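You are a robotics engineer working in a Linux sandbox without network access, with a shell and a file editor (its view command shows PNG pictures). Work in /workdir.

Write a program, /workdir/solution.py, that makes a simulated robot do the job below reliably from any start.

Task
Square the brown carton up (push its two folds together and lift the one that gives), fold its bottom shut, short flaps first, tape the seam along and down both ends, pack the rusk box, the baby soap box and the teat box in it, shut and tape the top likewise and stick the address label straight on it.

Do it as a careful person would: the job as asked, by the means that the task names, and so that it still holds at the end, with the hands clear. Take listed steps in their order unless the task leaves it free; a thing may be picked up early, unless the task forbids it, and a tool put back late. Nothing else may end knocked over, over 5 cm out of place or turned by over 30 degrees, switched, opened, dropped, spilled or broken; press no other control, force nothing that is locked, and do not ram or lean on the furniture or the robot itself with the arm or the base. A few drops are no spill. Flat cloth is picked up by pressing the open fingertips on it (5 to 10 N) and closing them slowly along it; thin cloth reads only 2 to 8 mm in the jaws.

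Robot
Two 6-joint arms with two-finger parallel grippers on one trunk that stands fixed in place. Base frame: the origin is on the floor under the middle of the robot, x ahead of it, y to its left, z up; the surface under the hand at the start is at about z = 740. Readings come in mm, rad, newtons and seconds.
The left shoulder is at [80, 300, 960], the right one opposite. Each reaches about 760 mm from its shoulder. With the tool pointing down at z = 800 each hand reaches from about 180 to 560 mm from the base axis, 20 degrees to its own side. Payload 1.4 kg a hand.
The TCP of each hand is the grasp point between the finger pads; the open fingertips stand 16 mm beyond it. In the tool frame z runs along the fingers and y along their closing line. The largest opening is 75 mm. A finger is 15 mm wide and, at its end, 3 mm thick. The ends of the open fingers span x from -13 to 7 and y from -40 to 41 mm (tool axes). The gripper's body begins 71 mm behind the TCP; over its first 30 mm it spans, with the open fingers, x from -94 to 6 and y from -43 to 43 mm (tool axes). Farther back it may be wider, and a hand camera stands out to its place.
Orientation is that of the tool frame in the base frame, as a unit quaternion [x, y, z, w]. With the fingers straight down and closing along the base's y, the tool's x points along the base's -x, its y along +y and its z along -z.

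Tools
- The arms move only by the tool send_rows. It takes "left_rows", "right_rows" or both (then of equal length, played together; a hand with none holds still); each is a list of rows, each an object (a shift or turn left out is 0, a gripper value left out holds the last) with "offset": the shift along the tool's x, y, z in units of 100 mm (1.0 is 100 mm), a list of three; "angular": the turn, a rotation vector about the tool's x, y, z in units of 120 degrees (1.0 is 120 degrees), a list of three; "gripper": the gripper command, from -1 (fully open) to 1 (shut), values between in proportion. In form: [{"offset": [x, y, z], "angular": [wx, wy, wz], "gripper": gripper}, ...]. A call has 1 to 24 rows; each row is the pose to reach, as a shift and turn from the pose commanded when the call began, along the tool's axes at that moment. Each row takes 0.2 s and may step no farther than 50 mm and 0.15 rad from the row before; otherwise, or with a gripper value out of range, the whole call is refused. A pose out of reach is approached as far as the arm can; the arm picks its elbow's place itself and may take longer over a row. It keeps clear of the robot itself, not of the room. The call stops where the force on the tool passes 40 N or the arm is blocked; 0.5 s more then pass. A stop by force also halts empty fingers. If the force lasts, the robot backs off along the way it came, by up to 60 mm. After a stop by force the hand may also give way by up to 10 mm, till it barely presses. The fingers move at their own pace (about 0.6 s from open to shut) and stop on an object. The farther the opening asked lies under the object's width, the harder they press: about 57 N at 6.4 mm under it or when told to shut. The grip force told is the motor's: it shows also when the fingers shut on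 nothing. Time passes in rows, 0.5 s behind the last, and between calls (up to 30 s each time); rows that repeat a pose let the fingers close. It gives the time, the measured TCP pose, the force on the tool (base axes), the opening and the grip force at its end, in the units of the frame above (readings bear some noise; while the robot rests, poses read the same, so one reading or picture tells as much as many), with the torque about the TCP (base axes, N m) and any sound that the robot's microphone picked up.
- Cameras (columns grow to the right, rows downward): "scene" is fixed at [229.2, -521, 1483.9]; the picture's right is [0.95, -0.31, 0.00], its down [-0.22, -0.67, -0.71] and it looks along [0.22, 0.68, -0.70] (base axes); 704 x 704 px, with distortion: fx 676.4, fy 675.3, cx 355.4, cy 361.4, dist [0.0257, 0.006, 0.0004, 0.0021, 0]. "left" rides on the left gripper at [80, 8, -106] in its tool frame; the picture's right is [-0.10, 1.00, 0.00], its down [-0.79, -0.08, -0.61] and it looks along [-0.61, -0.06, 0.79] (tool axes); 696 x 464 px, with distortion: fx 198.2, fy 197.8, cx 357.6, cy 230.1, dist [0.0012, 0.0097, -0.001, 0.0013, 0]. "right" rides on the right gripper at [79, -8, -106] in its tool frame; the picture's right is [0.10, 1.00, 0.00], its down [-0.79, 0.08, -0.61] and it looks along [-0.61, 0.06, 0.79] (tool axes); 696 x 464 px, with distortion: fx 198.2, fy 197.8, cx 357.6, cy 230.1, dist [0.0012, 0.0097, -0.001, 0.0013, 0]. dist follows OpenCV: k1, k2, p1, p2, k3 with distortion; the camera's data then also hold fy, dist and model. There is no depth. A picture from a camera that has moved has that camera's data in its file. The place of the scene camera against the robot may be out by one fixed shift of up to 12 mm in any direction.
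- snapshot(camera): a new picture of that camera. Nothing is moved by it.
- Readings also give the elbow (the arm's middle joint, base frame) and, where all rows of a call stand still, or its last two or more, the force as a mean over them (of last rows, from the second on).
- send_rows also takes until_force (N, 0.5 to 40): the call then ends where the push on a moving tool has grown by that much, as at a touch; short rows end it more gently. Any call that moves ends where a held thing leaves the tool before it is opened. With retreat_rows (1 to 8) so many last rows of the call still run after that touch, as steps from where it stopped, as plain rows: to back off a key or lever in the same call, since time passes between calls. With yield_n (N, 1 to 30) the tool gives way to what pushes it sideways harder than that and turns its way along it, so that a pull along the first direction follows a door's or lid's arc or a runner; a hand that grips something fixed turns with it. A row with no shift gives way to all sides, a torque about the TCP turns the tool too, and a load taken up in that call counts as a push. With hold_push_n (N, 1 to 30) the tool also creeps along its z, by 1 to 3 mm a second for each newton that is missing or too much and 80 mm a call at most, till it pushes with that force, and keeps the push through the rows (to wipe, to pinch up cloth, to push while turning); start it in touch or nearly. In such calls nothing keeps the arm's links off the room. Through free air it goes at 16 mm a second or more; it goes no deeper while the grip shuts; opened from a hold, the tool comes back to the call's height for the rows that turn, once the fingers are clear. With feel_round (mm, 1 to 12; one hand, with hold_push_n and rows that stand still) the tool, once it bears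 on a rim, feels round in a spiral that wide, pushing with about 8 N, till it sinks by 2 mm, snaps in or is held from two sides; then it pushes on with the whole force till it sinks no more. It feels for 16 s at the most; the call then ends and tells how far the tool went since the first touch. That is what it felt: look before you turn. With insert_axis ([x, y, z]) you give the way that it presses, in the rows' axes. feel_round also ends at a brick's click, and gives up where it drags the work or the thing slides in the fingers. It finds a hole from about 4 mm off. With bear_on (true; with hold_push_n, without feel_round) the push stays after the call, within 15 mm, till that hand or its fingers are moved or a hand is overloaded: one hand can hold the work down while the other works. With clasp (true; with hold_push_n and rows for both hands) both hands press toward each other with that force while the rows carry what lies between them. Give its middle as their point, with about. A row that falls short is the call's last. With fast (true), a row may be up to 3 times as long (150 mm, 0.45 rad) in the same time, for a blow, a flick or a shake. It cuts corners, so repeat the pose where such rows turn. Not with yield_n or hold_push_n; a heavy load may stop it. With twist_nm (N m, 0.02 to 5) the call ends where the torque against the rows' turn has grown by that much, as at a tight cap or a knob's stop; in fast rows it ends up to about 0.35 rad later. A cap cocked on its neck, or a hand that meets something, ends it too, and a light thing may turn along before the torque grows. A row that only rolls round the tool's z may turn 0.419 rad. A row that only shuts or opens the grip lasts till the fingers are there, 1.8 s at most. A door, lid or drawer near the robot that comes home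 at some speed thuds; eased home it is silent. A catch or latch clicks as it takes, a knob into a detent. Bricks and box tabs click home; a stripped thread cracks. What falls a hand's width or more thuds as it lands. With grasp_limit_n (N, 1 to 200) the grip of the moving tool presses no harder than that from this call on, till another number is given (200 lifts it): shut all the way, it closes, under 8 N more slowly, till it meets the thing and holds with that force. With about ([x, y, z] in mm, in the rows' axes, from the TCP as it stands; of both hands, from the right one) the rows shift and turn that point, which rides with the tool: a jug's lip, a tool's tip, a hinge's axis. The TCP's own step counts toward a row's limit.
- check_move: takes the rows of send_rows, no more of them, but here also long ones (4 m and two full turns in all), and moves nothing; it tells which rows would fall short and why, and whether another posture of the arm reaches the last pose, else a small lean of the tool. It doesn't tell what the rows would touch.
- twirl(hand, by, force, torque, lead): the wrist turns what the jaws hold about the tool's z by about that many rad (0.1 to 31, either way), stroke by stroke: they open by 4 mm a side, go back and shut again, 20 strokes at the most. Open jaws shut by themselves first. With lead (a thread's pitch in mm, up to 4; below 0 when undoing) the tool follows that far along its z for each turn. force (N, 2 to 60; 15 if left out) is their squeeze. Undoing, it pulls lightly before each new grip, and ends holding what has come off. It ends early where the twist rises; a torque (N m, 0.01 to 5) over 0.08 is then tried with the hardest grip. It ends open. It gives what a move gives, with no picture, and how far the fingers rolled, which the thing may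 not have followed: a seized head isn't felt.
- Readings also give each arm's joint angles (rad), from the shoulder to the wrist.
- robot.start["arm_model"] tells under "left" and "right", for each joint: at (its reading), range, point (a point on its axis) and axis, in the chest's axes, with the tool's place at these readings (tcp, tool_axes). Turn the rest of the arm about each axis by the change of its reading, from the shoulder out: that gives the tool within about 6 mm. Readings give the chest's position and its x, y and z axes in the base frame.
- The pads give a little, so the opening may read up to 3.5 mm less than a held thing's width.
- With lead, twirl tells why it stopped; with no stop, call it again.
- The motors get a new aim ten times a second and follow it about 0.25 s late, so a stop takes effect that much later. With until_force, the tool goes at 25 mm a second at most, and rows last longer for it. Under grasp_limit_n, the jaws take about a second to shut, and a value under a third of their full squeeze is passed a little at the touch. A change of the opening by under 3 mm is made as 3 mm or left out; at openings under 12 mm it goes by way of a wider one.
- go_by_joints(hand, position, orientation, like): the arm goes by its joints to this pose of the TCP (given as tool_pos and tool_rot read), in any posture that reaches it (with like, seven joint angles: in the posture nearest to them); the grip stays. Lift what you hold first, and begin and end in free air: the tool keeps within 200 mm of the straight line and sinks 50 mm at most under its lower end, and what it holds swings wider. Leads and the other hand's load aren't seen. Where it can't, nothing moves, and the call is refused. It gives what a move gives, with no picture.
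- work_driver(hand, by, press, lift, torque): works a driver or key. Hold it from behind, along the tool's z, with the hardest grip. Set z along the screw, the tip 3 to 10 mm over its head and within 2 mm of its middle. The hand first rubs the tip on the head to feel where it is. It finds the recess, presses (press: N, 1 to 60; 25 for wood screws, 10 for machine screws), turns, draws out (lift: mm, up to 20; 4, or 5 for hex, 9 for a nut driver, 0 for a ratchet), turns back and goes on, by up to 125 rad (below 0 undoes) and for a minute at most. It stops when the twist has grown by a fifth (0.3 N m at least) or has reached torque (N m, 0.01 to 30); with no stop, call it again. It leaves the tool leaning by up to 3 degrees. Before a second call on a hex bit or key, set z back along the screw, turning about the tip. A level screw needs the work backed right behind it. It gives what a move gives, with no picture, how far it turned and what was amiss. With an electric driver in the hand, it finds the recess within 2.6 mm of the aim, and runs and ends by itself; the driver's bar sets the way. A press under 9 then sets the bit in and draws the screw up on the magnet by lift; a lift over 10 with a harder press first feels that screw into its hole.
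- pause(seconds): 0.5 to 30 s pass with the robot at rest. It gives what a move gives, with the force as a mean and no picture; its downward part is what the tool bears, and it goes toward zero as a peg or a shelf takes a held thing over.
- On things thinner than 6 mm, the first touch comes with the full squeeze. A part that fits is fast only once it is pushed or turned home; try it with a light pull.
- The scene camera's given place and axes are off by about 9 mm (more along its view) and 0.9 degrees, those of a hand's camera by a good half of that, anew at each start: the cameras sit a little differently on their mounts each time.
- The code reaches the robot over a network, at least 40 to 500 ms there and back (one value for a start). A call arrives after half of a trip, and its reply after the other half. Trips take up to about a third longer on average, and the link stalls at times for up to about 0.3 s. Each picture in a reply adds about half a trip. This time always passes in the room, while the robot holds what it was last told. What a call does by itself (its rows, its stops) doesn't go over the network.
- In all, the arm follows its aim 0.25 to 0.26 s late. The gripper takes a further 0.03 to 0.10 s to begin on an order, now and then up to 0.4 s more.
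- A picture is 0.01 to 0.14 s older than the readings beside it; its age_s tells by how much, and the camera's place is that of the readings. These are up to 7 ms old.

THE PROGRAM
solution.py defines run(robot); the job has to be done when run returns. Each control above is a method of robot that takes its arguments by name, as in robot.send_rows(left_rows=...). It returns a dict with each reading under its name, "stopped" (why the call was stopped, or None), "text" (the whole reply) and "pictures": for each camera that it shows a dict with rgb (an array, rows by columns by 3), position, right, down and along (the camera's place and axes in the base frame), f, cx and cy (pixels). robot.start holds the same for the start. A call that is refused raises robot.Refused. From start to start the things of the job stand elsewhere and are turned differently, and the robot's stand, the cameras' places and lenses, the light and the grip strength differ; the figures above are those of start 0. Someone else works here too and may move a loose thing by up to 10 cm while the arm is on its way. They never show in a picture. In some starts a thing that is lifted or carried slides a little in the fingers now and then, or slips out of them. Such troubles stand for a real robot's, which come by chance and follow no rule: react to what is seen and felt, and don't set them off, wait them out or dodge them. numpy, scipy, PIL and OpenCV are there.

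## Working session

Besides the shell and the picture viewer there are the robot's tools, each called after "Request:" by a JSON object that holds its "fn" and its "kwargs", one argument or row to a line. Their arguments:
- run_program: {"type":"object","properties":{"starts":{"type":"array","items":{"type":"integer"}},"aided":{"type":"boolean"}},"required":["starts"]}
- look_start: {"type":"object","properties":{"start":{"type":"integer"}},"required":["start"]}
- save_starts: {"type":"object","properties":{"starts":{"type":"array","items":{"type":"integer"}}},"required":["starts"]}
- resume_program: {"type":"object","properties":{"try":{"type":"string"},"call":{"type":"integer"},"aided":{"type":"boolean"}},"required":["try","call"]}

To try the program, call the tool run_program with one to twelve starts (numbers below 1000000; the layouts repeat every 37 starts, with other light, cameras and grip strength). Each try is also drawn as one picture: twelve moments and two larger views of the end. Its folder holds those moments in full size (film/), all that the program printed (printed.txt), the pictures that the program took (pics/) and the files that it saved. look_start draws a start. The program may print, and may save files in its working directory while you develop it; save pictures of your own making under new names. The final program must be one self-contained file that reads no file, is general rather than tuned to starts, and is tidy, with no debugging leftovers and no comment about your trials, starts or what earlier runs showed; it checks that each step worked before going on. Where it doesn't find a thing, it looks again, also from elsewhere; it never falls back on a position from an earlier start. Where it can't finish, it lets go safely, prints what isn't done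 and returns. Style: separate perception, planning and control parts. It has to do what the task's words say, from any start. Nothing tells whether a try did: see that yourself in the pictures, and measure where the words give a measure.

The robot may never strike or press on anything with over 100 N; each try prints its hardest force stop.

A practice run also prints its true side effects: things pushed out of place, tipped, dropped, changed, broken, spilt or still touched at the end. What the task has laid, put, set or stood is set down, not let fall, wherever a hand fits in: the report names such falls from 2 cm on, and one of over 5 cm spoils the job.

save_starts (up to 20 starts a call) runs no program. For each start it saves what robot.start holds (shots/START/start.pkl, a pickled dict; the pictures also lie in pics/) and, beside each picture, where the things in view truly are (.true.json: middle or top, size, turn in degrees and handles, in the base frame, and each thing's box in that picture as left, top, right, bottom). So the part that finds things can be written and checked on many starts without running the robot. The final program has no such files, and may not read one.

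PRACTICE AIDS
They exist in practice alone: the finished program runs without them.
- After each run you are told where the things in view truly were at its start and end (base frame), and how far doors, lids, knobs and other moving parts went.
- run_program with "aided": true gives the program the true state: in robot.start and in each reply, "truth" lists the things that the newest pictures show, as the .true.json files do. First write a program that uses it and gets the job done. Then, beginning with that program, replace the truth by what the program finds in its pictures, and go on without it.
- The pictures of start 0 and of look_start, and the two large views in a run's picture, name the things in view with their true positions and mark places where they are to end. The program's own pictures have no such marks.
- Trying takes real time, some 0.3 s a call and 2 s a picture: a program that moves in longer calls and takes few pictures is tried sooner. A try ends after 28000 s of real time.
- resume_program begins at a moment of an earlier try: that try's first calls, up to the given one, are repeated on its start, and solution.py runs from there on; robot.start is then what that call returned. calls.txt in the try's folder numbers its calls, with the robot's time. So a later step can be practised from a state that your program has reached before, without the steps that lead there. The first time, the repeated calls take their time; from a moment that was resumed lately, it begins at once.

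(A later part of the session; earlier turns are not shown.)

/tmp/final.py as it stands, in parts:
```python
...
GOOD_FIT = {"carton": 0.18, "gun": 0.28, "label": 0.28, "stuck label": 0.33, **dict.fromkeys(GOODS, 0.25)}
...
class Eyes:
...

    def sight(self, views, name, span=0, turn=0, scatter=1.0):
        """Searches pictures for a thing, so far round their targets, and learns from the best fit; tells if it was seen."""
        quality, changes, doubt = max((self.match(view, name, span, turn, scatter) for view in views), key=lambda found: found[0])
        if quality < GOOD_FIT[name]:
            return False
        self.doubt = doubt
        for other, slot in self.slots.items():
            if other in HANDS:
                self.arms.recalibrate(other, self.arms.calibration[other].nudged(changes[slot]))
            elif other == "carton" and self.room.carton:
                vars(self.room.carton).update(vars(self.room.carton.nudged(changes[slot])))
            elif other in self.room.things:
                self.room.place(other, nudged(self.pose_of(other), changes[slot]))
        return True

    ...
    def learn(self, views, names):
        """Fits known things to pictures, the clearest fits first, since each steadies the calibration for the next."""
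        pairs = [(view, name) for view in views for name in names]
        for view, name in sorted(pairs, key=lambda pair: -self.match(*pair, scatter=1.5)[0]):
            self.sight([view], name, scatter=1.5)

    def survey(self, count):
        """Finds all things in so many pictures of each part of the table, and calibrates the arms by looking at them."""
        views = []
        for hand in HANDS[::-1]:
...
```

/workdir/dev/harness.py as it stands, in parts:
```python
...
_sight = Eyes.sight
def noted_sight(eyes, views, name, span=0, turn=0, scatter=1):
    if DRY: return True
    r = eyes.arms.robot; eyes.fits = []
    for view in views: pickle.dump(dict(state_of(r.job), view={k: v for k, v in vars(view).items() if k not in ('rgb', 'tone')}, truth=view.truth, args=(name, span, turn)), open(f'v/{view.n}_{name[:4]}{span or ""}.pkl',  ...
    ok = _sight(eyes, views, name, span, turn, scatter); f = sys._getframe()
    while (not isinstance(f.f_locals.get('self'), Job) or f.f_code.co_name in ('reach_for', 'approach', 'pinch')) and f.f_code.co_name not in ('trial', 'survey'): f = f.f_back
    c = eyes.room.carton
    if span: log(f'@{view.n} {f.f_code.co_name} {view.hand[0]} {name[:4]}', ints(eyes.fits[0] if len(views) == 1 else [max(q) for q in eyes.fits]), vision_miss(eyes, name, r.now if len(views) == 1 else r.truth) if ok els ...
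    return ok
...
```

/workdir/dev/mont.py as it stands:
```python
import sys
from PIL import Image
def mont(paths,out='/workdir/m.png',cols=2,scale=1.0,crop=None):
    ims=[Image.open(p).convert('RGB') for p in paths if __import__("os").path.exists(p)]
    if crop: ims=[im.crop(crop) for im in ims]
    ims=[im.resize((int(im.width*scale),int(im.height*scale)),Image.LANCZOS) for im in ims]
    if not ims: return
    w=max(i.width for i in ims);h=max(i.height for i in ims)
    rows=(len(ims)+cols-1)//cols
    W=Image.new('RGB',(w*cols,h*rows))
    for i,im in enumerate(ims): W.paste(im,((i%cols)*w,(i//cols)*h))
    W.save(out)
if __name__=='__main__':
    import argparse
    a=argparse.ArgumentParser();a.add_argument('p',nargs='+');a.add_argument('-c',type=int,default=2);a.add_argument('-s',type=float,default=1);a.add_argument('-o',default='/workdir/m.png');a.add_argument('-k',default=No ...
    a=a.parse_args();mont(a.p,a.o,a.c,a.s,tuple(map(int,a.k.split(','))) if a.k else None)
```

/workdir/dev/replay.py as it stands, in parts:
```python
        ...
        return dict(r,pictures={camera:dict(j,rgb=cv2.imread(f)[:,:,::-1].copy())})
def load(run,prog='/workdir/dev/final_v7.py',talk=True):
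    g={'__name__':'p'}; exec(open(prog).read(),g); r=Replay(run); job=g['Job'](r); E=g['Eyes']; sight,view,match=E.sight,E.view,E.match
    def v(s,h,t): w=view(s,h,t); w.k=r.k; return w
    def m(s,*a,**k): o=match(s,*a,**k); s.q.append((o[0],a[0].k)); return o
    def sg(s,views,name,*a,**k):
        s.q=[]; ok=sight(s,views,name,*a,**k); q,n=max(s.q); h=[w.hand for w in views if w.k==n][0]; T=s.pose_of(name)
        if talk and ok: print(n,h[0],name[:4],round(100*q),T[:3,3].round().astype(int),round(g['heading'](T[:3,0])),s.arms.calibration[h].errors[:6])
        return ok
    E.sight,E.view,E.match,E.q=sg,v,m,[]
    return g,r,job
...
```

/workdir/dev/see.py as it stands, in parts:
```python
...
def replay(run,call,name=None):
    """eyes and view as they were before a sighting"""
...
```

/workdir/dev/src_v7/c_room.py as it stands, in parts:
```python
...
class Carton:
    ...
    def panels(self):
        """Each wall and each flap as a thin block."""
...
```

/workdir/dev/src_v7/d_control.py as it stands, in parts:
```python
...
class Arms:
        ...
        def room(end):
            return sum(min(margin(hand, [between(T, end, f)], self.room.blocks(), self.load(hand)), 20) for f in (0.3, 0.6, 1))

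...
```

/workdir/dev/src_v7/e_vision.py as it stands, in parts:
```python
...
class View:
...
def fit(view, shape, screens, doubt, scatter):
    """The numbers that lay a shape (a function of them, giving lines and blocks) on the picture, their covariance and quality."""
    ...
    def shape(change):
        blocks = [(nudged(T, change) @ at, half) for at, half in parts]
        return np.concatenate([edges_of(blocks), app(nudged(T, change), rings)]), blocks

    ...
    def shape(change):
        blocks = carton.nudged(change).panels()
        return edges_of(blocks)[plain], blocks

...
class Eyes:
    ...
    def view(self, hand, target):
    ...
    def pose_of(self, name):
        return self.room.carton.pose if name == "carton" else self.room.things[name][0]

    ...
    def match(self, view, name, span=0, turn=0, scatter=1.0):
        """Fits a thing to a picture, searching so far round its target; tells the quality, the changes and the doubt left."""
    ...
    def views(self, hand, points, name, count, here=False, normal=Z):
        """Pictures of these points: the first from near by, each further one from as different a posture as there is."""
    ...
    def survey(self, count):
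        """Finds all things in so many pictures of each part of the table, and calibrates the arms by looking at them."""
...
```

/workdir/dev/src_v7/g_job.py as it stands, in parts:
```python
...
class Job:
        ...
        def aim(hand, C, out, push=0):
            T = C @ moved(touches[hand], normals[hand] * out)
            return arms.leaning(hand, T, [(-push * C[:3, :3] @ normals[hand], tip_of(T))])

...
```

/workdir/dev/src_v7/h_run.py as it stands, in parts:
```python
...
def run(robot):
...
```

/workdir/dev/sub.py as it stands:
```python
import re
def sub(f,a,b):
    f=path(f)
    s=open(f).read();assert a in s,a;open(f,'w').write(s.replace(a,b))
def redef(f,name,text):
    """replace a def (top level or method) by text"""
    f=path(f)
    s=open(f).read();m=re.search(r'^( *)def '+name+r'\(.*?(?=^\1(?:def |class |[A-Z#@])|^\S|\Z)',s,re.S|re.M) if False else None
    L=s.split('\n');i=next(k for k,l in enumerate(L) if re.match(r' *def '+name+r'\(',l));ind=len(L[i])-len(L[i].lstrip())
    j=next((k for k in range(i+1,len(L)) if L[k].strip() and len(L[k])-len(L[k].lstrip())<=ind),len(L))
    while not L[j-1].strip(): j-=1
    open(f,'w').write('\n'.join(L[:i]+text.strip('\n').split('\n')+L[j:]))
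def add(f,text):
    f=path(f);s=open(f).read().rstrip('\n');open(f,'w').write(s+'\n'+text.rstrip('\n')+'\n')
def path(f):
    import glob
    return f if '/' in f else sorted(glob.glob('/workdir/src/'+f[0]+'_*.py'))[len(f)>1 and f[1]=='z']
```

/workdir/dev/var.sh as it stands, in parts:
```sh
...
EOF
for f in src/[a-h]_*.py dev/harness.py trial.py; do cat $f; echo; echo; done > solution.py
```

```bash
cd /workdir && nproc; cat dev/sq.py; cat > /tmp/t.py <<'EOF'
import os; os.environ['OMP_NUM_THREADS']=os.environ['OPENBLAS_NUM_THREADS']='1'
import sys,io,contextlib; sys.path.insert(0,'/workdir/dev')
import replay; from replay import *
from multiprocessing import Pool
cv2.setNumThreads(1); cam0=replay.cam
class Stop(Exception): pass
def one(seed):
    out=io.StringIO()
    with contextlib.redirect_stdout(out):
        replay.cam=cam0; g,r,job=load('149_start324561'); rng=np.random.default_rng(seed)
        replay.cam=lambda j: g['nudged'](cam0(j),rng.normal(size=6)*[.05,.05,.05,.01,.01,.01])
        def stop(): raise Stop
        job.room.furnish=stop
        try: job.survey()
        except Stop: pass
    open(f'/tmp/rp{seed}.txt','w').write(out.getvalue())
    T=job.room.carton.pose
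    return f"{seed} {T[:3,3].round()} {g['heading'](T[:3,0]):.0f} {job.room.things['label'][0][:2,3].round()} {job.arms.calibration['left'].errors[:6]} {job.arms.calibration['right'].errors[:6]}"
with Pool() as p: print(*p.map(one,range(12)),sep='\n')
EOF
time python3 /tmp/t.py
```

```text
2
"""sq.py SCALE: replay recorded surveys with a spoilt first guess of the calibration"""
import os; os.environ['OMP_NUM_THREADS']=os.environ['OPENBLAS_NUM_THREADS']='1'
from see import *
import re,sys
from multiprocessing import Pool
cv2.setNumThreads(1); np.set_printoptions(suppress=True,precision=1,linewidth=200)
def load(run):
    d='/workdir/runs/'+run; num=lambda f:int(re.findall(r'(\d+)[^/]*$',f)[0])
    sts=sorted(glob.glob(d+'/st/*.pkl'),key=num); log=open(d+'/log.txt').read()
    calls=sorted({int(os.path.basename(f).split('_')[0]) for f in glob.glob(d+'/v/*_gun*.pkl')})
    V=[replay(run,c,'gun')[1] for c in (calls[:15] if '27' not in run else [4,6,9,12,14,33,36,39,41,44,17,20,22]+calls[8:10])]
    st=pickle.load(open(sts[-1],'rb'))['errors']
    if '27' in run: st['right']=np.array([.5,.5,.9,5.6,1.6,-1.9,1.5,0,0,1.7,-1,10.2,-.8,.2,0])
    return V,st
def one(a):
    run,seed,scale=a; V,true=load(run); e=eyes_at(0); rng=np.random.default_rng(seed); D={}
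    for h in HANDS:
        D[h]=rng.normal(size=15)*Calibration.SPREAD*np.r_[[scale]*6,[1]*9] if seed else -true[h]
        e.arms.calibration[h]=Calibration(h,true[h]+D[h])
    it=iter(V); e.views=lambda hand,p,n,count,**k:[v for v,_ in zip([next(it,None) for _ in range(count)],range(9)) if v]
    e.arms.park=lambda h:None; t=time.process_time()
    try:
        res=''
        try: e.survey(1)
        except Trouble: it=iter(V); e.survey(1)
    except (Trouble,ValueError) as x: res=str(x)
    T={k:t_ for v in V for k,t_ in v.truth.items()}
    m=[np.hypot(*miss(e,n,T)[:2]) for n in THINGS if (n in e.room.things or n=='carton' and e.room.carton) and miss(e,n,T) is not None]
    j=[abs(np.r_[(d:=e.arms.calibration[h].errors-true[h])[1:4].sum(),d[4:6]]).max() for h in HANDS]
    bad=res or max(m)>12 or max(j)>1.5
    return bad,max(m),max(j),time.process_time()-t,f"{run} {seed} L{D['left'][3:6]} R{D['right'][3:6]} miss{np.round(m)} j{np.array(j)} {res}"
if __name__=='__main__':
    runs=['096_start27']+[os.path.basename(r) for r in sorted(glob.glob('/workdir/runs/09[456]_start*')) if not re.search('096_start(1|14|17|27)$|094_start(1|15|18)$',r)]
    jobs=[(r,i and i+100*int((sys.argv+['0'])[2]),float(sys.argv[1])) for i,r in enumerate(runs)]
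    R=Pool(2).map(one,jobs,1)
    for r in R:
        if r[0]: print(r[-1])
    print('bad',sum(bool(r[0]) for r in R),'of',len(R),'median',np.median([r[1:4] for r in R],0))
0 [485. -72. 746.] -90 [617. 239.] [-0.  -0.3  0.2  0.5  0.1  1.6] [-0.4 -0.   0.1  0.1  0.1  2. ]
1 [485. -72. 746.] -90 [616. 239.] [-0.  -0.3  0.2  0.5  0.1  1.6] [-0.4 -0.   0.1  0.1  0.1  2. ]
2 [485. -72. 746.] -90 [617. 238.] [-0.  -0.3  0.2  0.5  0.1  1.6] [-0.4 -0.   0.1  0.1  0.2  1.9]
3 [485. -72. 746.] -90 [616. 238.] [-0.  -0.3  0.2  0.5  0.1  1.6] [-0.4 -0.   0.1  0.   0.1  1.9]
4 [457. -61. 746.] -86 [625. 257.] [-1.6 -0.9  0.1  0.8  0.5  3.3] [ 0.2 -0.2 -0.2  1.4 -0.1 -1.6]
5 [457. -61. 746.] -86 [625. 258.] [-1.6 -0.9  0.1  0.8  0.5  3.4] [ 0.2 -0.2 -0.2  1.4 -0.2 -1.6]
6 [485. -72. 746.] -90 [616. 239.] [-0.  -0.3  0.2  0.5  0.1  1.6] [-0.4 -0.   0.1  0.1  0.1  2. ]
7 [485. -72. 746.] -90 [616. 238.] [-0.  -0.3  0.2  0.5  0.1  1.6] [-0.4 -0.   0.1  0.1  0.2  1.9]
8 [485. -72. 746.] -90 [616. 238.] [-0.  -0.3  0.2  0.5  0.1  1.6] [-0.4 -0.   0.1  0.1  0.2  2. ]
9 [457. -61. 746.] -86 [625. 258.] [-1.6 -0.9  0.1  0.8  0.5  3.4] [ 0.2 -0.2 -0.2  1.4 -0.2 -1.6]
10 [485. -72. 746.] -90 [616. 238.] [-0.  -0.3  0.2  0.5  0.1  1.6] [-0.4 -0.   0.1  0.1  0.2  1.9]
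11 [485. -72. 746.] -90 [616. 238.] [-0.  -0.3  0.2  0.5  0.1  1.6] [-0.4 -0.   0.1 -0.   0.2  1.9]
real	1m59.409s
user	3m31.757s
sys	0m21.995s
```

```bash
cd /workdir && cat /tmp/rp4.txt; cat > /tmp/t2.py <<'EOF'
exec(open('/tmp/t.py').read().split('def one')[0])
for seed in (4,0):
    replay.cam=cam0; g,r,job=load('149_start324561',talk=False); rng=np.random.default_rng(seed)
    replay.cam=lambda j: g['nudged'](cam0(j),rng.normal(size=6)*[.05,.05,.05,.01,.01,.01])
    def stop(*a): raise Stop
    job.eyes.learn=stop; fit=g['fit']
    def f(view,shape,*a):
        o=fit(view,shape,*a)
        if job.room.carton and o[2]>.15: P=shape(o[0][:-6])[0].reshape(-1,3); print('   ',view.k,round(100*o[2]),((P.min(0)+P.max(0))/2).round())
        return o
    g['fit']=f; print('seed',seed)
    try: job.survey()
    except Stop: pass
EOF
python3 /tmp/t2.py; python3 dev/mont.py runs/149_start324561/pics/{005_left,007_left,010_left,014_right,018_right,020_right}.png -c 3 -s .7
```

```text
2 l rusk 54 [381 225 760] 82 [-0.  -0.   0.   0.2 -1.1  0.2]
1 l baby 42 [489 206 756] 88 [ 0.  -0.   0.   0.6 -1.1  0.2]
2 l teat 38 [449 374 760] -69 [ 0.  -0.   0.   0.8 -1.3  0.2]
2 l labe 54 [618 234 815] -2 [ 0.  -0.   0.   0.9 -0.4  0.2]
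5 r gun 51 [ 510 -386  769] 4 [-0.  -0.   0.   0.1 -0.6  0.1]
4 r cart 33 [469 -61 746] -88 [-0.   0.   0.   0.4 -0.3  0.3]
2 l labe 59 [618 234 815] -2 [ 0.  -0.   0.   0.8 -0.3  0.2]
2 l rusk 58 [377 226 760] 82 [ 0.  -0.   0.   0.9 -0.3  0.3]
5 r gun 57 [ 509 -387  769] 3 [-0.  -0.   0.   0.3 -0.4  0.5]
3 l rusk 53 [379 222 760] 83 [ 0.  -0.2  0.1  0.9 -0.4  1.5]
4 r gun 49 [ 506 -386  769] 4 [-0.   0.   0.   0.3 -0.2 -0.1]
1 l baby 48 [489 214 756] 90 [ 0.  -0.2  0.1  0.9 -0.4  1.5]
2 l baby 46 [491 217 756] 90 [ 0.  -0.2  0.   0.8 -0.3  1.6]
2 l teat 41 [442 377 760] -68 [ 0.  -0.2  0.   0.8 -0.4  1.6]
5 r cart 39 [471 -62 746] -88 [-0.   0.   0.   0.3 -0.1 -0.3]
3 l labe 43 [617 235 815] -1 [ 0.  -0.3  0.1  1.1 -0.5  1.4]
1 l teat 40 [441 376 760] -68 [ 0.  -0.3  0.1  1.  -0.2  1.6]
1 l cart 22 [458 -60 746] -86 [-1.2 -0.8 -0.   0.7  0.3  3.5]
4 r cart 38 [458 -59 746] -86 [ 0.3 -0.1 -0.2  1.2 -0.2 -1.6]
3 l cart 20 [457 -61 746] -86 [-1.5 -0.9  0.1  0.8  0.5  3.4]
1 l rusk 38 [384 231 760] 86 [-1.6 -0.9  0.1  0.8  0.5  3.4]
2 l cart 18 [457 -61 746] -86 [-1.6 -0.9  0.1  0.8  0.5  3.3]
seed 4
    3 37 [487. -76. 746.]
    3 19 [561. -81. 746.]
    3 38 [487. -76. 746.]
    3 20 [561. -82. 746.]
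    3 18 [490. -23. 746.]
    3 19 [488. -95. 746.]
    3 24 [435. -76. 746.]
    4 37 [469. -61. 746.]
    4 19 [547. -61. 746.]
    4 18 [ 470. -135.  746.]
    4 24 [415. -63. 746.]
    4 38 [469. -61. 746.]
    4 20 [ 470. -134.  746.]
    4 16 [ 470. -167.  746.]
    4 23 [415. -51. 746.]
seed 0
    2 15 [635. 437. 746.]
    3 37 [487. -76. 746.]
    3 18 [562. -80. 746.]
    3 38 [487. -76. 746.]
    3 20 [561. -81. 746.]
    3 17 [490. -17. 746.]
    3 19 [488. -95. 746.]
    3 22 [436. -74. 746.]
    4 38 [469. -61. 746.]
    4 19 [547. -61. 746.]
    4 19 [ 470. -134.  746.]
    4 27 [415. -62. 746.]
    4 38 [470. -61. 746.]
    4 19 [ 470. -135.  746.]
    4 16 [ 472. -185.  746.]
    4 26 [414. -64. 746.]
```

View /workdir/m.png

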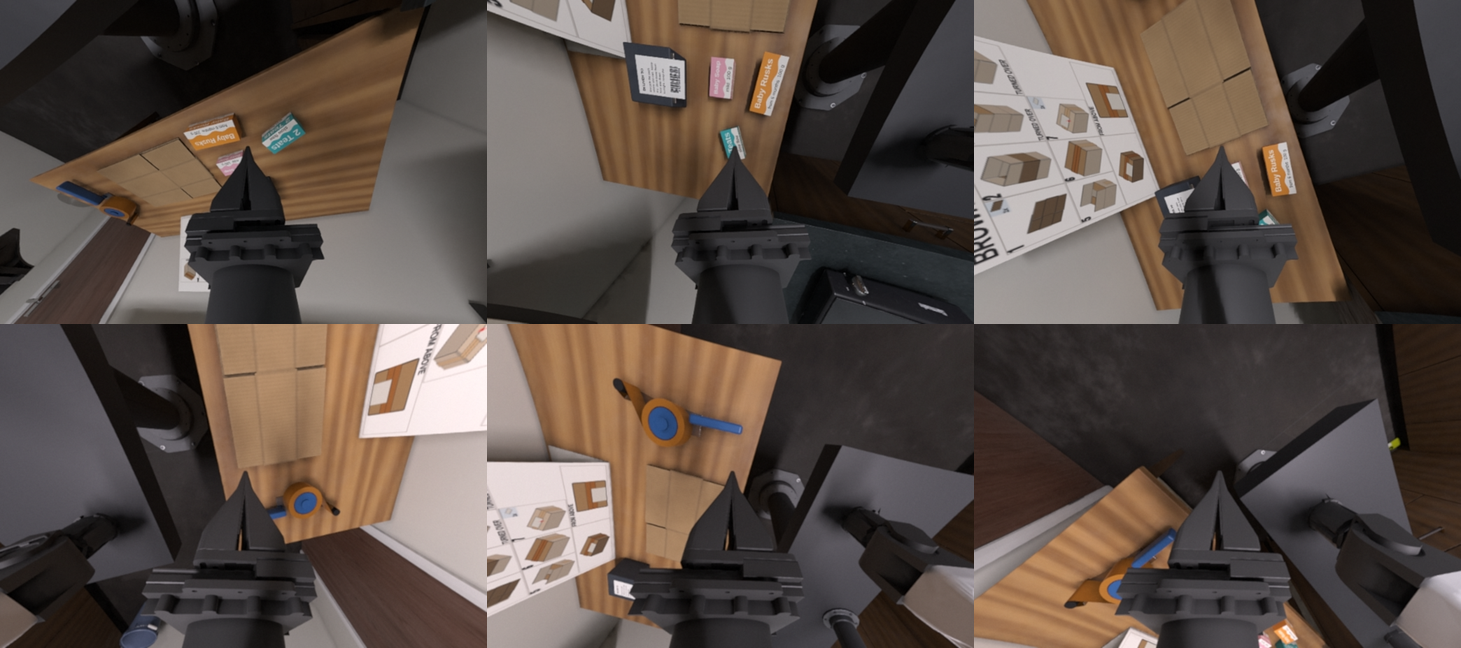

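```bash
cd /workdir && grep -n "^CAMERA_NOISE\|^THINGS\|^OUT_OF_SIGHT" src/*.py; cat > /tmp/t2.py <<'EOF'
exec(open('/tmp/t.py').read().split('def one')[0])
g,r,job=load('149_start324561',talk=False); rng=np.random.default_rng(4); E=g['Eyes']; e=job.eyes
replay.cam=lambda j: g['nudged'](cam0(j),rng.normal(size=6)*[.05,.05,.05,.01,.01,.01])
sight=E.sight; V={}
def sg(s,views,name,*a,**k):
    V.update({v.k:v for v in views})
    if len(views)==1 and name=='carton' and views[0].k==1:
        for n in (1,3):
            for sc in (0.5,1,1.5,2,3): q,ch,_=s.match(V[n],name,scatter=sc); print(n,sc,round(100*q),ch[s.slots[name]][[0,1,5]],ch[s.slots['right']][:6],ch[s.slots['left']][:6])
        raise Stop
    ok=sight(s,views,name,*a,**k)
    if ok and (name=='carton' or views[0].hand=='right'): d=np.sqrt(np.diag(s.doubt)); print(views[0].k,name,'sd',d[s.slots['carton']][[0,1,5]],d[s.slots['right']][:6],d[s.slots['left']][:6])
    return ok
E.sight=sg
try: job.survey()
except Stop: pass
EOF
python3 /tmp/t2.py; ls runs | grep -E "^1(1[0-9]|[2-4][0-9])_" | awk -F_ '{c[$1]++} END {for (k in c) if (c[k]>6) printf "%s:%d ", k, c[k]}'; ls runs | grep -E "^(146|149)_" | sed 's/.*start//' | tr '\n' ','
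```

```text
src/c_room.py:7:THINGS = (*GOODS, "label", "gun", "carton")
src/e_vision.py:237:CAMERA_NOISE = np.array([1.6, 1.6, 1.6, 0.3, 0.3, 0.3])
src/e_vision.py:239:OUT_OF_SIGHT = (-50000, 0, TABLE)
1 carton sd [7.1 6.6 1.6] [0.5 0.6 0.8 1.1 0.6 1.5] [0.5 0.6 0.8 1.3 0.8 1.9]
5 gun sd [7.  6.5 1.5] [0.5 0.6 0.8 1.1 0.5 1.4] [0.5 0.6 0.8 1.2 0.6 1.9]
4 gun sd [6.6 5.7 1.4] [0.5 0.6 0.8 1.1 0.5 1.3] [0.5 0.6 0.8 1.  0.6 0.9]
5 carton sd [6.4 5.  1.3] [0.5 0.6 0.8 1.  0.4 1.2] [0.5 0.6 0.8 1.  0.6 0.9]
1 0.5 37 [12.4 -9.3 -2.7] [-0.4 -0.   0.  -0.1  0.3  2.1] [-0.   0.1 -0.  -0.1  0.2  0. ]
1 1 39 [12.1 -9.3 -2.6] [-0.4 -0.   0.  -0.1  0.3  2.1] [-0.   0.1 -0.  -0.1  0.2  0. ]
1 1.5 22 [-13.3   2.4   1.4] [ 0.2 -0.1 -0.2  0.8 -0.1 -1.3] [-1.2 -0.5 -0.1 -0.3  0.5  2. ]
1 2 38 [12.1 -9.3 -2.6] [-0.4 -0.   0.  -0.1  0.3  2.1] [-0.   0.1 -0.  -0.1  0.2  0. ]
1 3 38 [12.1 -9.2 -2.6] [-0.4 -0.   0.  -0.1  0.3  2.1] [-0.   0.1 -0.  -0.1  0.2  0. ]
3 0.5 17 [ 4.5 -7.1 -1.2] [-0.2 -0.1 -0.   0.1  0.2  1. ] [-0.3  0.   0.  -0.1  0.2  0.2]
3 1 36 [ 13.1 -10.2  -2.8] [-0.4 -0.   0.1 -0.1  0.3  2.3] [-0.   0.   0.  -0.1  0.2  0.1]
3 1.5 36 [ 13.1 -10.2  -2.8] [-0.4 -0.   0.1 -0.1  0.3  2.3] [-0.   0.   0.  -0.1  0.2  0.1]
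3 2 36 [ 13.  -10.2  -2.8] [-0.4 -0.   0.1 -0.1  0.3  2.2] [-0.   0.   0.  -0.1  0.2  0.1]
3 3 37 [ 13.1 -10.2  -2.8] [-0.4 -0.   0.1 -0.1  0.3  2.3] [-0.   0.   0.  -0.1  0.2  0.1]
112:10 113:10 116:10 130:10 137:10 145:7 146:10 149:10 191062,335024,482078,486782,493869,541847,683921,693864,694432,955348,138728,180080,259907,324561,421598,544624,601172,770413,888231,965348,
```

Request:
{"fn": "save_starts", "kwargs": {
  "starts": [191062,335024,482078,486782,493869,541847,683921,693864,694432,955348,138728,180080,259907,421598,544624,601172,770413,888231,965348]
}}

```text
shots/191062: start.pkl, pics/000_scene.true.json, pics/000_right.true.json, pics/000_left.true.json
shots/335024: start.pkl, pics/000_scene.true.json, pics/000_right.true.json, pics/000_left.true.json
shots/482078: start.pkl, pics/000_scene.true.json, pics/000_right.true.json, pics/000_left.true.json
shots/486782: start.pkl, pics/000_scene.true.json, pics/000_right.true.json, pics/000_left.true.json
shots/493869: start.pkl, pics/000_scene.true.json, pics/000_right.true.json, pics/000_left.true.json
shots/541847: start.pkl, pics/000_scene.true.json, pics/000_right.true.json, pics/000_left.true.json
shots/683921: start.pkl, pics/000_scene.true.json, pics/000_right.true.json, pics/000_left.true.json
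shots/693864: start.pkl, pics/000_scene.true.json, pics/000_right.true.json, pics/000_left.true.json
shots/694432: start.pkl, pics/000_scene.true.json, pics/000_right.true.json, pics/000_left.true.json
shots/955348: start.pkl, pics/000_scene.true.json, pics/000_right.true.json, pics/000_left.true.json
shots/138728: start.pkl, pics/000_scene.true.json, pics/000_right.true.json, pics/000_left.true.json
shots/180080: start.pkl, pics/000_scene.true.json, pics/000_right.true.json, pics/000_left.true.json
shots/259907: start.pkl, pics/000_scene.true.json, pics/000_right.true.json, pics/000_left.true.json
shots/421598: start.pkl, pics/000_scene.true.json, pics/000_right.true.json, pics/000_left.true.json
shots/544624: start.pkl, pics/000_scene.true.json, pics/000_right.true.json, pics/000_left.true.json
shots/601172: start.pkl, pics/000_scene.true.json, pics/000_right.true.json, pics/000_left.true.json
shots/770413: start.pkl, pics/000_scene.true.json, pics/000_right.true.json, pics/000_left.true.json
shots/888231: start.pkl, pics/000_scene.true.json, pics/000_right.true.json, pics/000_left.true.json
shots/965348: start.pkl, pics/000_scene.true.json, pics/000_right.true.json, pics/000_left.true.json
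```

```bash
cd /workdir && python3 - <<'EOF'
import sys; sys.path.insert(0,'/workdir/dev')
from sub import *
sub('e','def sight(self, views, name, span=0, turn=0, scatter=1.0):','def sight(self, views, name, span=0, turn=0, scatter=1.0, least=0.0):')
sub('e','''        if quality < GOOD_FIT[name]:
            return False''','''        if quality < max(GOOD_FIT[name], least):
            return False''')
sub('e','''calibration for the next."""
        pairs = [(view, name) for view in views for name in names]
        for view, name in sorted(pairs, key=lambda pair: -self.match(*pair, scatter=1.5)[0]):
            self.sight([view], name, scatter=1.5)
''','''calibration for the next.

        A fit that has become much poorer when its turn comes has caught on the wrong edges, and is left out.
        """
        fits = [(self.match(view, name, scatter=1.5)[0], view, name) for view in views for name in names]
        for quality, view, name in sorted(fits, key=lambda found: -found[0]):
            self.sight([view], name, scatter=1.5, least=0.78 * quality)
''')
s=open('dev/harness.py').read().replace('span=0, turn=0, scatter=1):','span=0, turn=0, scatter=1, least=0):').replace('_sight(eyes, views, name, span, turn, scatter)','_sight(eyes, views, name, span, turn, scatter, least)'); open('dev/harness.py','w').write(s)
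EOF
python3 dev/final.py dev/final_v8.py; cp dev/final_v7.py solution.py; diff dev/final_v7.py dev/final_v8.py | grep -c '^>'; sed -i 's/final_v7/final_v8/' dev/replay.py; python3 /tmp/t.py | cut -c1-45
```

```text
unused: []
2339 lines; longest 141
9
0 [485. -72. 746.] -90 [617. 239.] [-0.  -0.3
1 [485. -72. 746.] -90 [616. 239.] [-0.  -0.3
2 [485. -72. 746.] -90 [617. 238.] [-0.  -0.3
3 [485. -72. 746.] -90 [616. 238.] [-0.  -0.3
4 [484. -72. 746.] -90 [616. 238.] [ 0.  -0.3
5 [484. -72. 746.] -90 [616. 238.] [ 0.  -0.3
6 [485. -72. 746.] -90 [616. 239.] [-0.  -0.3
7 [485. -72. 746.] -90 [616. 238.] [-0.  -0.3
8 [485. -72. 746.] -90 [616. 238.] [-0.  -0.3
9 [484. -72. 746.] -90 [616. 238.] [ 0.  -0.3
10 [485. -72. 746.] -90 [616. 238.] [-0.  -0.
11 [485. -72. 746.] -90 [616. 238.] [-0.  -0.
```

```bash
cd /workdir && cat > dev/rq.py <<'EOF'
"""rq.py SEED: replays all surveys of runs 146 and 149 and compares with the truth"""
exec(open('/tmp/t.py').read().split('def one')[0])
def one(run):
    with contextlib.redirect_stdout(io.StringIO()):
        replay.cam=cam0; g,r,job=load(run,talk=False); rng=np.random.default_rng(int(sys.argv[1])); E=g['Eyes']; sight=E.sight; left=[]
        replay.cam=lambda j: g['nudged'](cam0(j),rng.normal(size=6)*[.05,.05,.05,.01,.01,.01])
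        def sg(s,views,name,*a,**k):
            ok=sight(s,views,name,*a,**k); q=max(s.q)[0]
            if not ok and q>=g['GOOD_FIT'][name]: left.append(f"{views[0].k}{name[:4]}{100*q:.0f}/{100*k['least']/.78:.0f}")
            return ok
        E.sight=sg; g['Arms'].travel=lambda s,h,T,**k: (r.T.__setitem__(h,T),s.aim.__setitem__(h,T)); E.viewpoints=lambda s,h,*a: [g['PARKED'][h]]*5
        try: job.eyes.survey(1)
        except Exception as x: return f'{run} {x!r}'
    T={t['name']:t for t in r.truth}; N={'label':'address label','gun':'blue tape gun'}; m=[]
    for n in g['THINGS'][:-1]:
        if N.get(n,n) in T: m.append(np.linalg.norm(job.eyes.pose_of(n)[:2,3]-T[N.get(n,n)]['centre'][:2]))
    P=np.array([b[0][:2,3] for b in job.room.carton.panels()])[::3]; c=np.linalg.norm(P-T['brown carton left wall']['centre'][:2],axis=1).min()
    return f"{run[9:]} things {max(m):.1f} carton {c:.1f} left out {left}"
with Pool(2) as p:
    for l in p.imap(one,[os.path.basename(f) for f in sorted(glob.glob('/workdir/runs/14[69]_*'))]): print(l,flush=True)
EOF
time python3 dev/rq.py 4
```

```text
191062 things 138.4 carton 0.6 left out []
335024 things 140.4 carton 1.5 left out []
482078 things 126.9 carton 0.6 left out []
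146_start486782 Trouble('not found: baby soap box')
493869 things 26.6 carton 1.0 left out []
541847 things 140.2 carton 1.8 left out []
683921 things 112.5 carton 0.4 left out []
693864 things 64.3 carton 1.0 left out []
694432 things 47.9 carton 0.5 left out []
955348 things 129.4 carton 1.2 left out []
138728 things 380.1 carton 3.4 left out []
180080 things 377.3 carton 3.3 left out []
259907 things 140.3 carton 2.2 left out []
324561 things 104.4 carton 2.0 left out []
421598 things 97.6 carton 2.2 left out []
544624 things 105.6 carton 0.9 left out []
601172 things 330.2 carton 2.4 left out []
770413 things 85.9 carton 3.2 left out []
888231 things 94.1 carton 1.9 left out []
965348 things 410.5 carton 4.6 left out []
real	3m38.758s
user	6m35.129s
sys	0m33.423s
```

```bash
cd /workdir && sed -i "s/for t in r.truth}/for t in r.truth[:-1]}/; s/        try: job.eyes.survey(1)/        r.W.update(left=0.,right=0.)\n        try: job.eyes.survey(1)/" dev/rq.py && python3 dev/rq.py 4; cat runs/146_start486782/printed.txt; for s in 312877 657120 904513 228946 573301 846019 119754 735682 460238 997105; do ls runs | grep -c "start$s$"; done | tr '\n' ' '
```

```text
191062 things 2.1 carton 0.7 left out []
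335024 things 2.8 carton 1.4 left out []
482078 things 3.7 carton 0.9 left out []
486782 things 2.8 carton 0.7 left out []
493869 things 1.6 carton 0.9 left out []
541847 things 4.7 carton 2.2 left out []
683921 things 2.6 carton 0.4 left out []
693864 things 3.8 carton 0.7 left out []
694432 things 1.9 carton 0.5 left out []
955348 things 4.4 carton 1.4 left out []
138728 things 6.5 carton 3.7 left out []
180080 things 4.3 carton 3.2 left out []
259907 things 2.4 carton 2.3 left out []
324561 things 3.6 carton 1.8 left out ['1cart22/38']
421598 things 3.4 carton 2.3 left out []
544624 things 2.9 carton 1.2 left out []
601172 things 6.0 carton 2.7 left out []
770413 things 3.8 carton 2.9 left out ['3labe45/59']
888231 things 3.6 carton 1.6 left out []
965348 things 4.5 carton 2.8 left out []
The carton is packed, taped and labelled.
0 0 0 0 0 0 0 0 0 0 
```

```bash
cd /workdir && cp -r src dev/src_v8 && cp dev/final_v8.py solution.py && diff dev/final_v7.py solution.py
```

```text
1072c1072
<     def sight(self, views, name, span=0, turn=0, scatter=1.0):
---
>     def sight(self, views, name, span=0, turn=0, scatter=1.0, least=0.0):
1075c1075
<         if quality < GOOD_FIT[name]:
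---
>         if quality < max(GOOD_FIT[name], least):
1186,1189c1186,1192
<         """Fits known things to pictures, the clearest fits first, since each steadies the calibration for the next."""
<         pairs = [(view, name) for view in views for name in names]
<         for view, name in sorted(pairs, key=lambda pair: -self.match(*pair, scatter=1.5)[0]):
<             self.sight([view], name, scatter=1.5)
---
>         """Fits known things to pictures, the clearest fits first, since each steadies the calibration for the next.
> 
>         A fit that has become much poorer when its turn comes has caught on the wrong edges, and is left out.
>         """
>         fits = [(self.match(view, name, scatter=1.5)[0], view, name) for view in views for name in names]
>         for quality, view, name in sorted(fits, key=lambda found: -found[0]):
>             self.sight([view], name, scatter=1.5, least=0.78 * quality)
```

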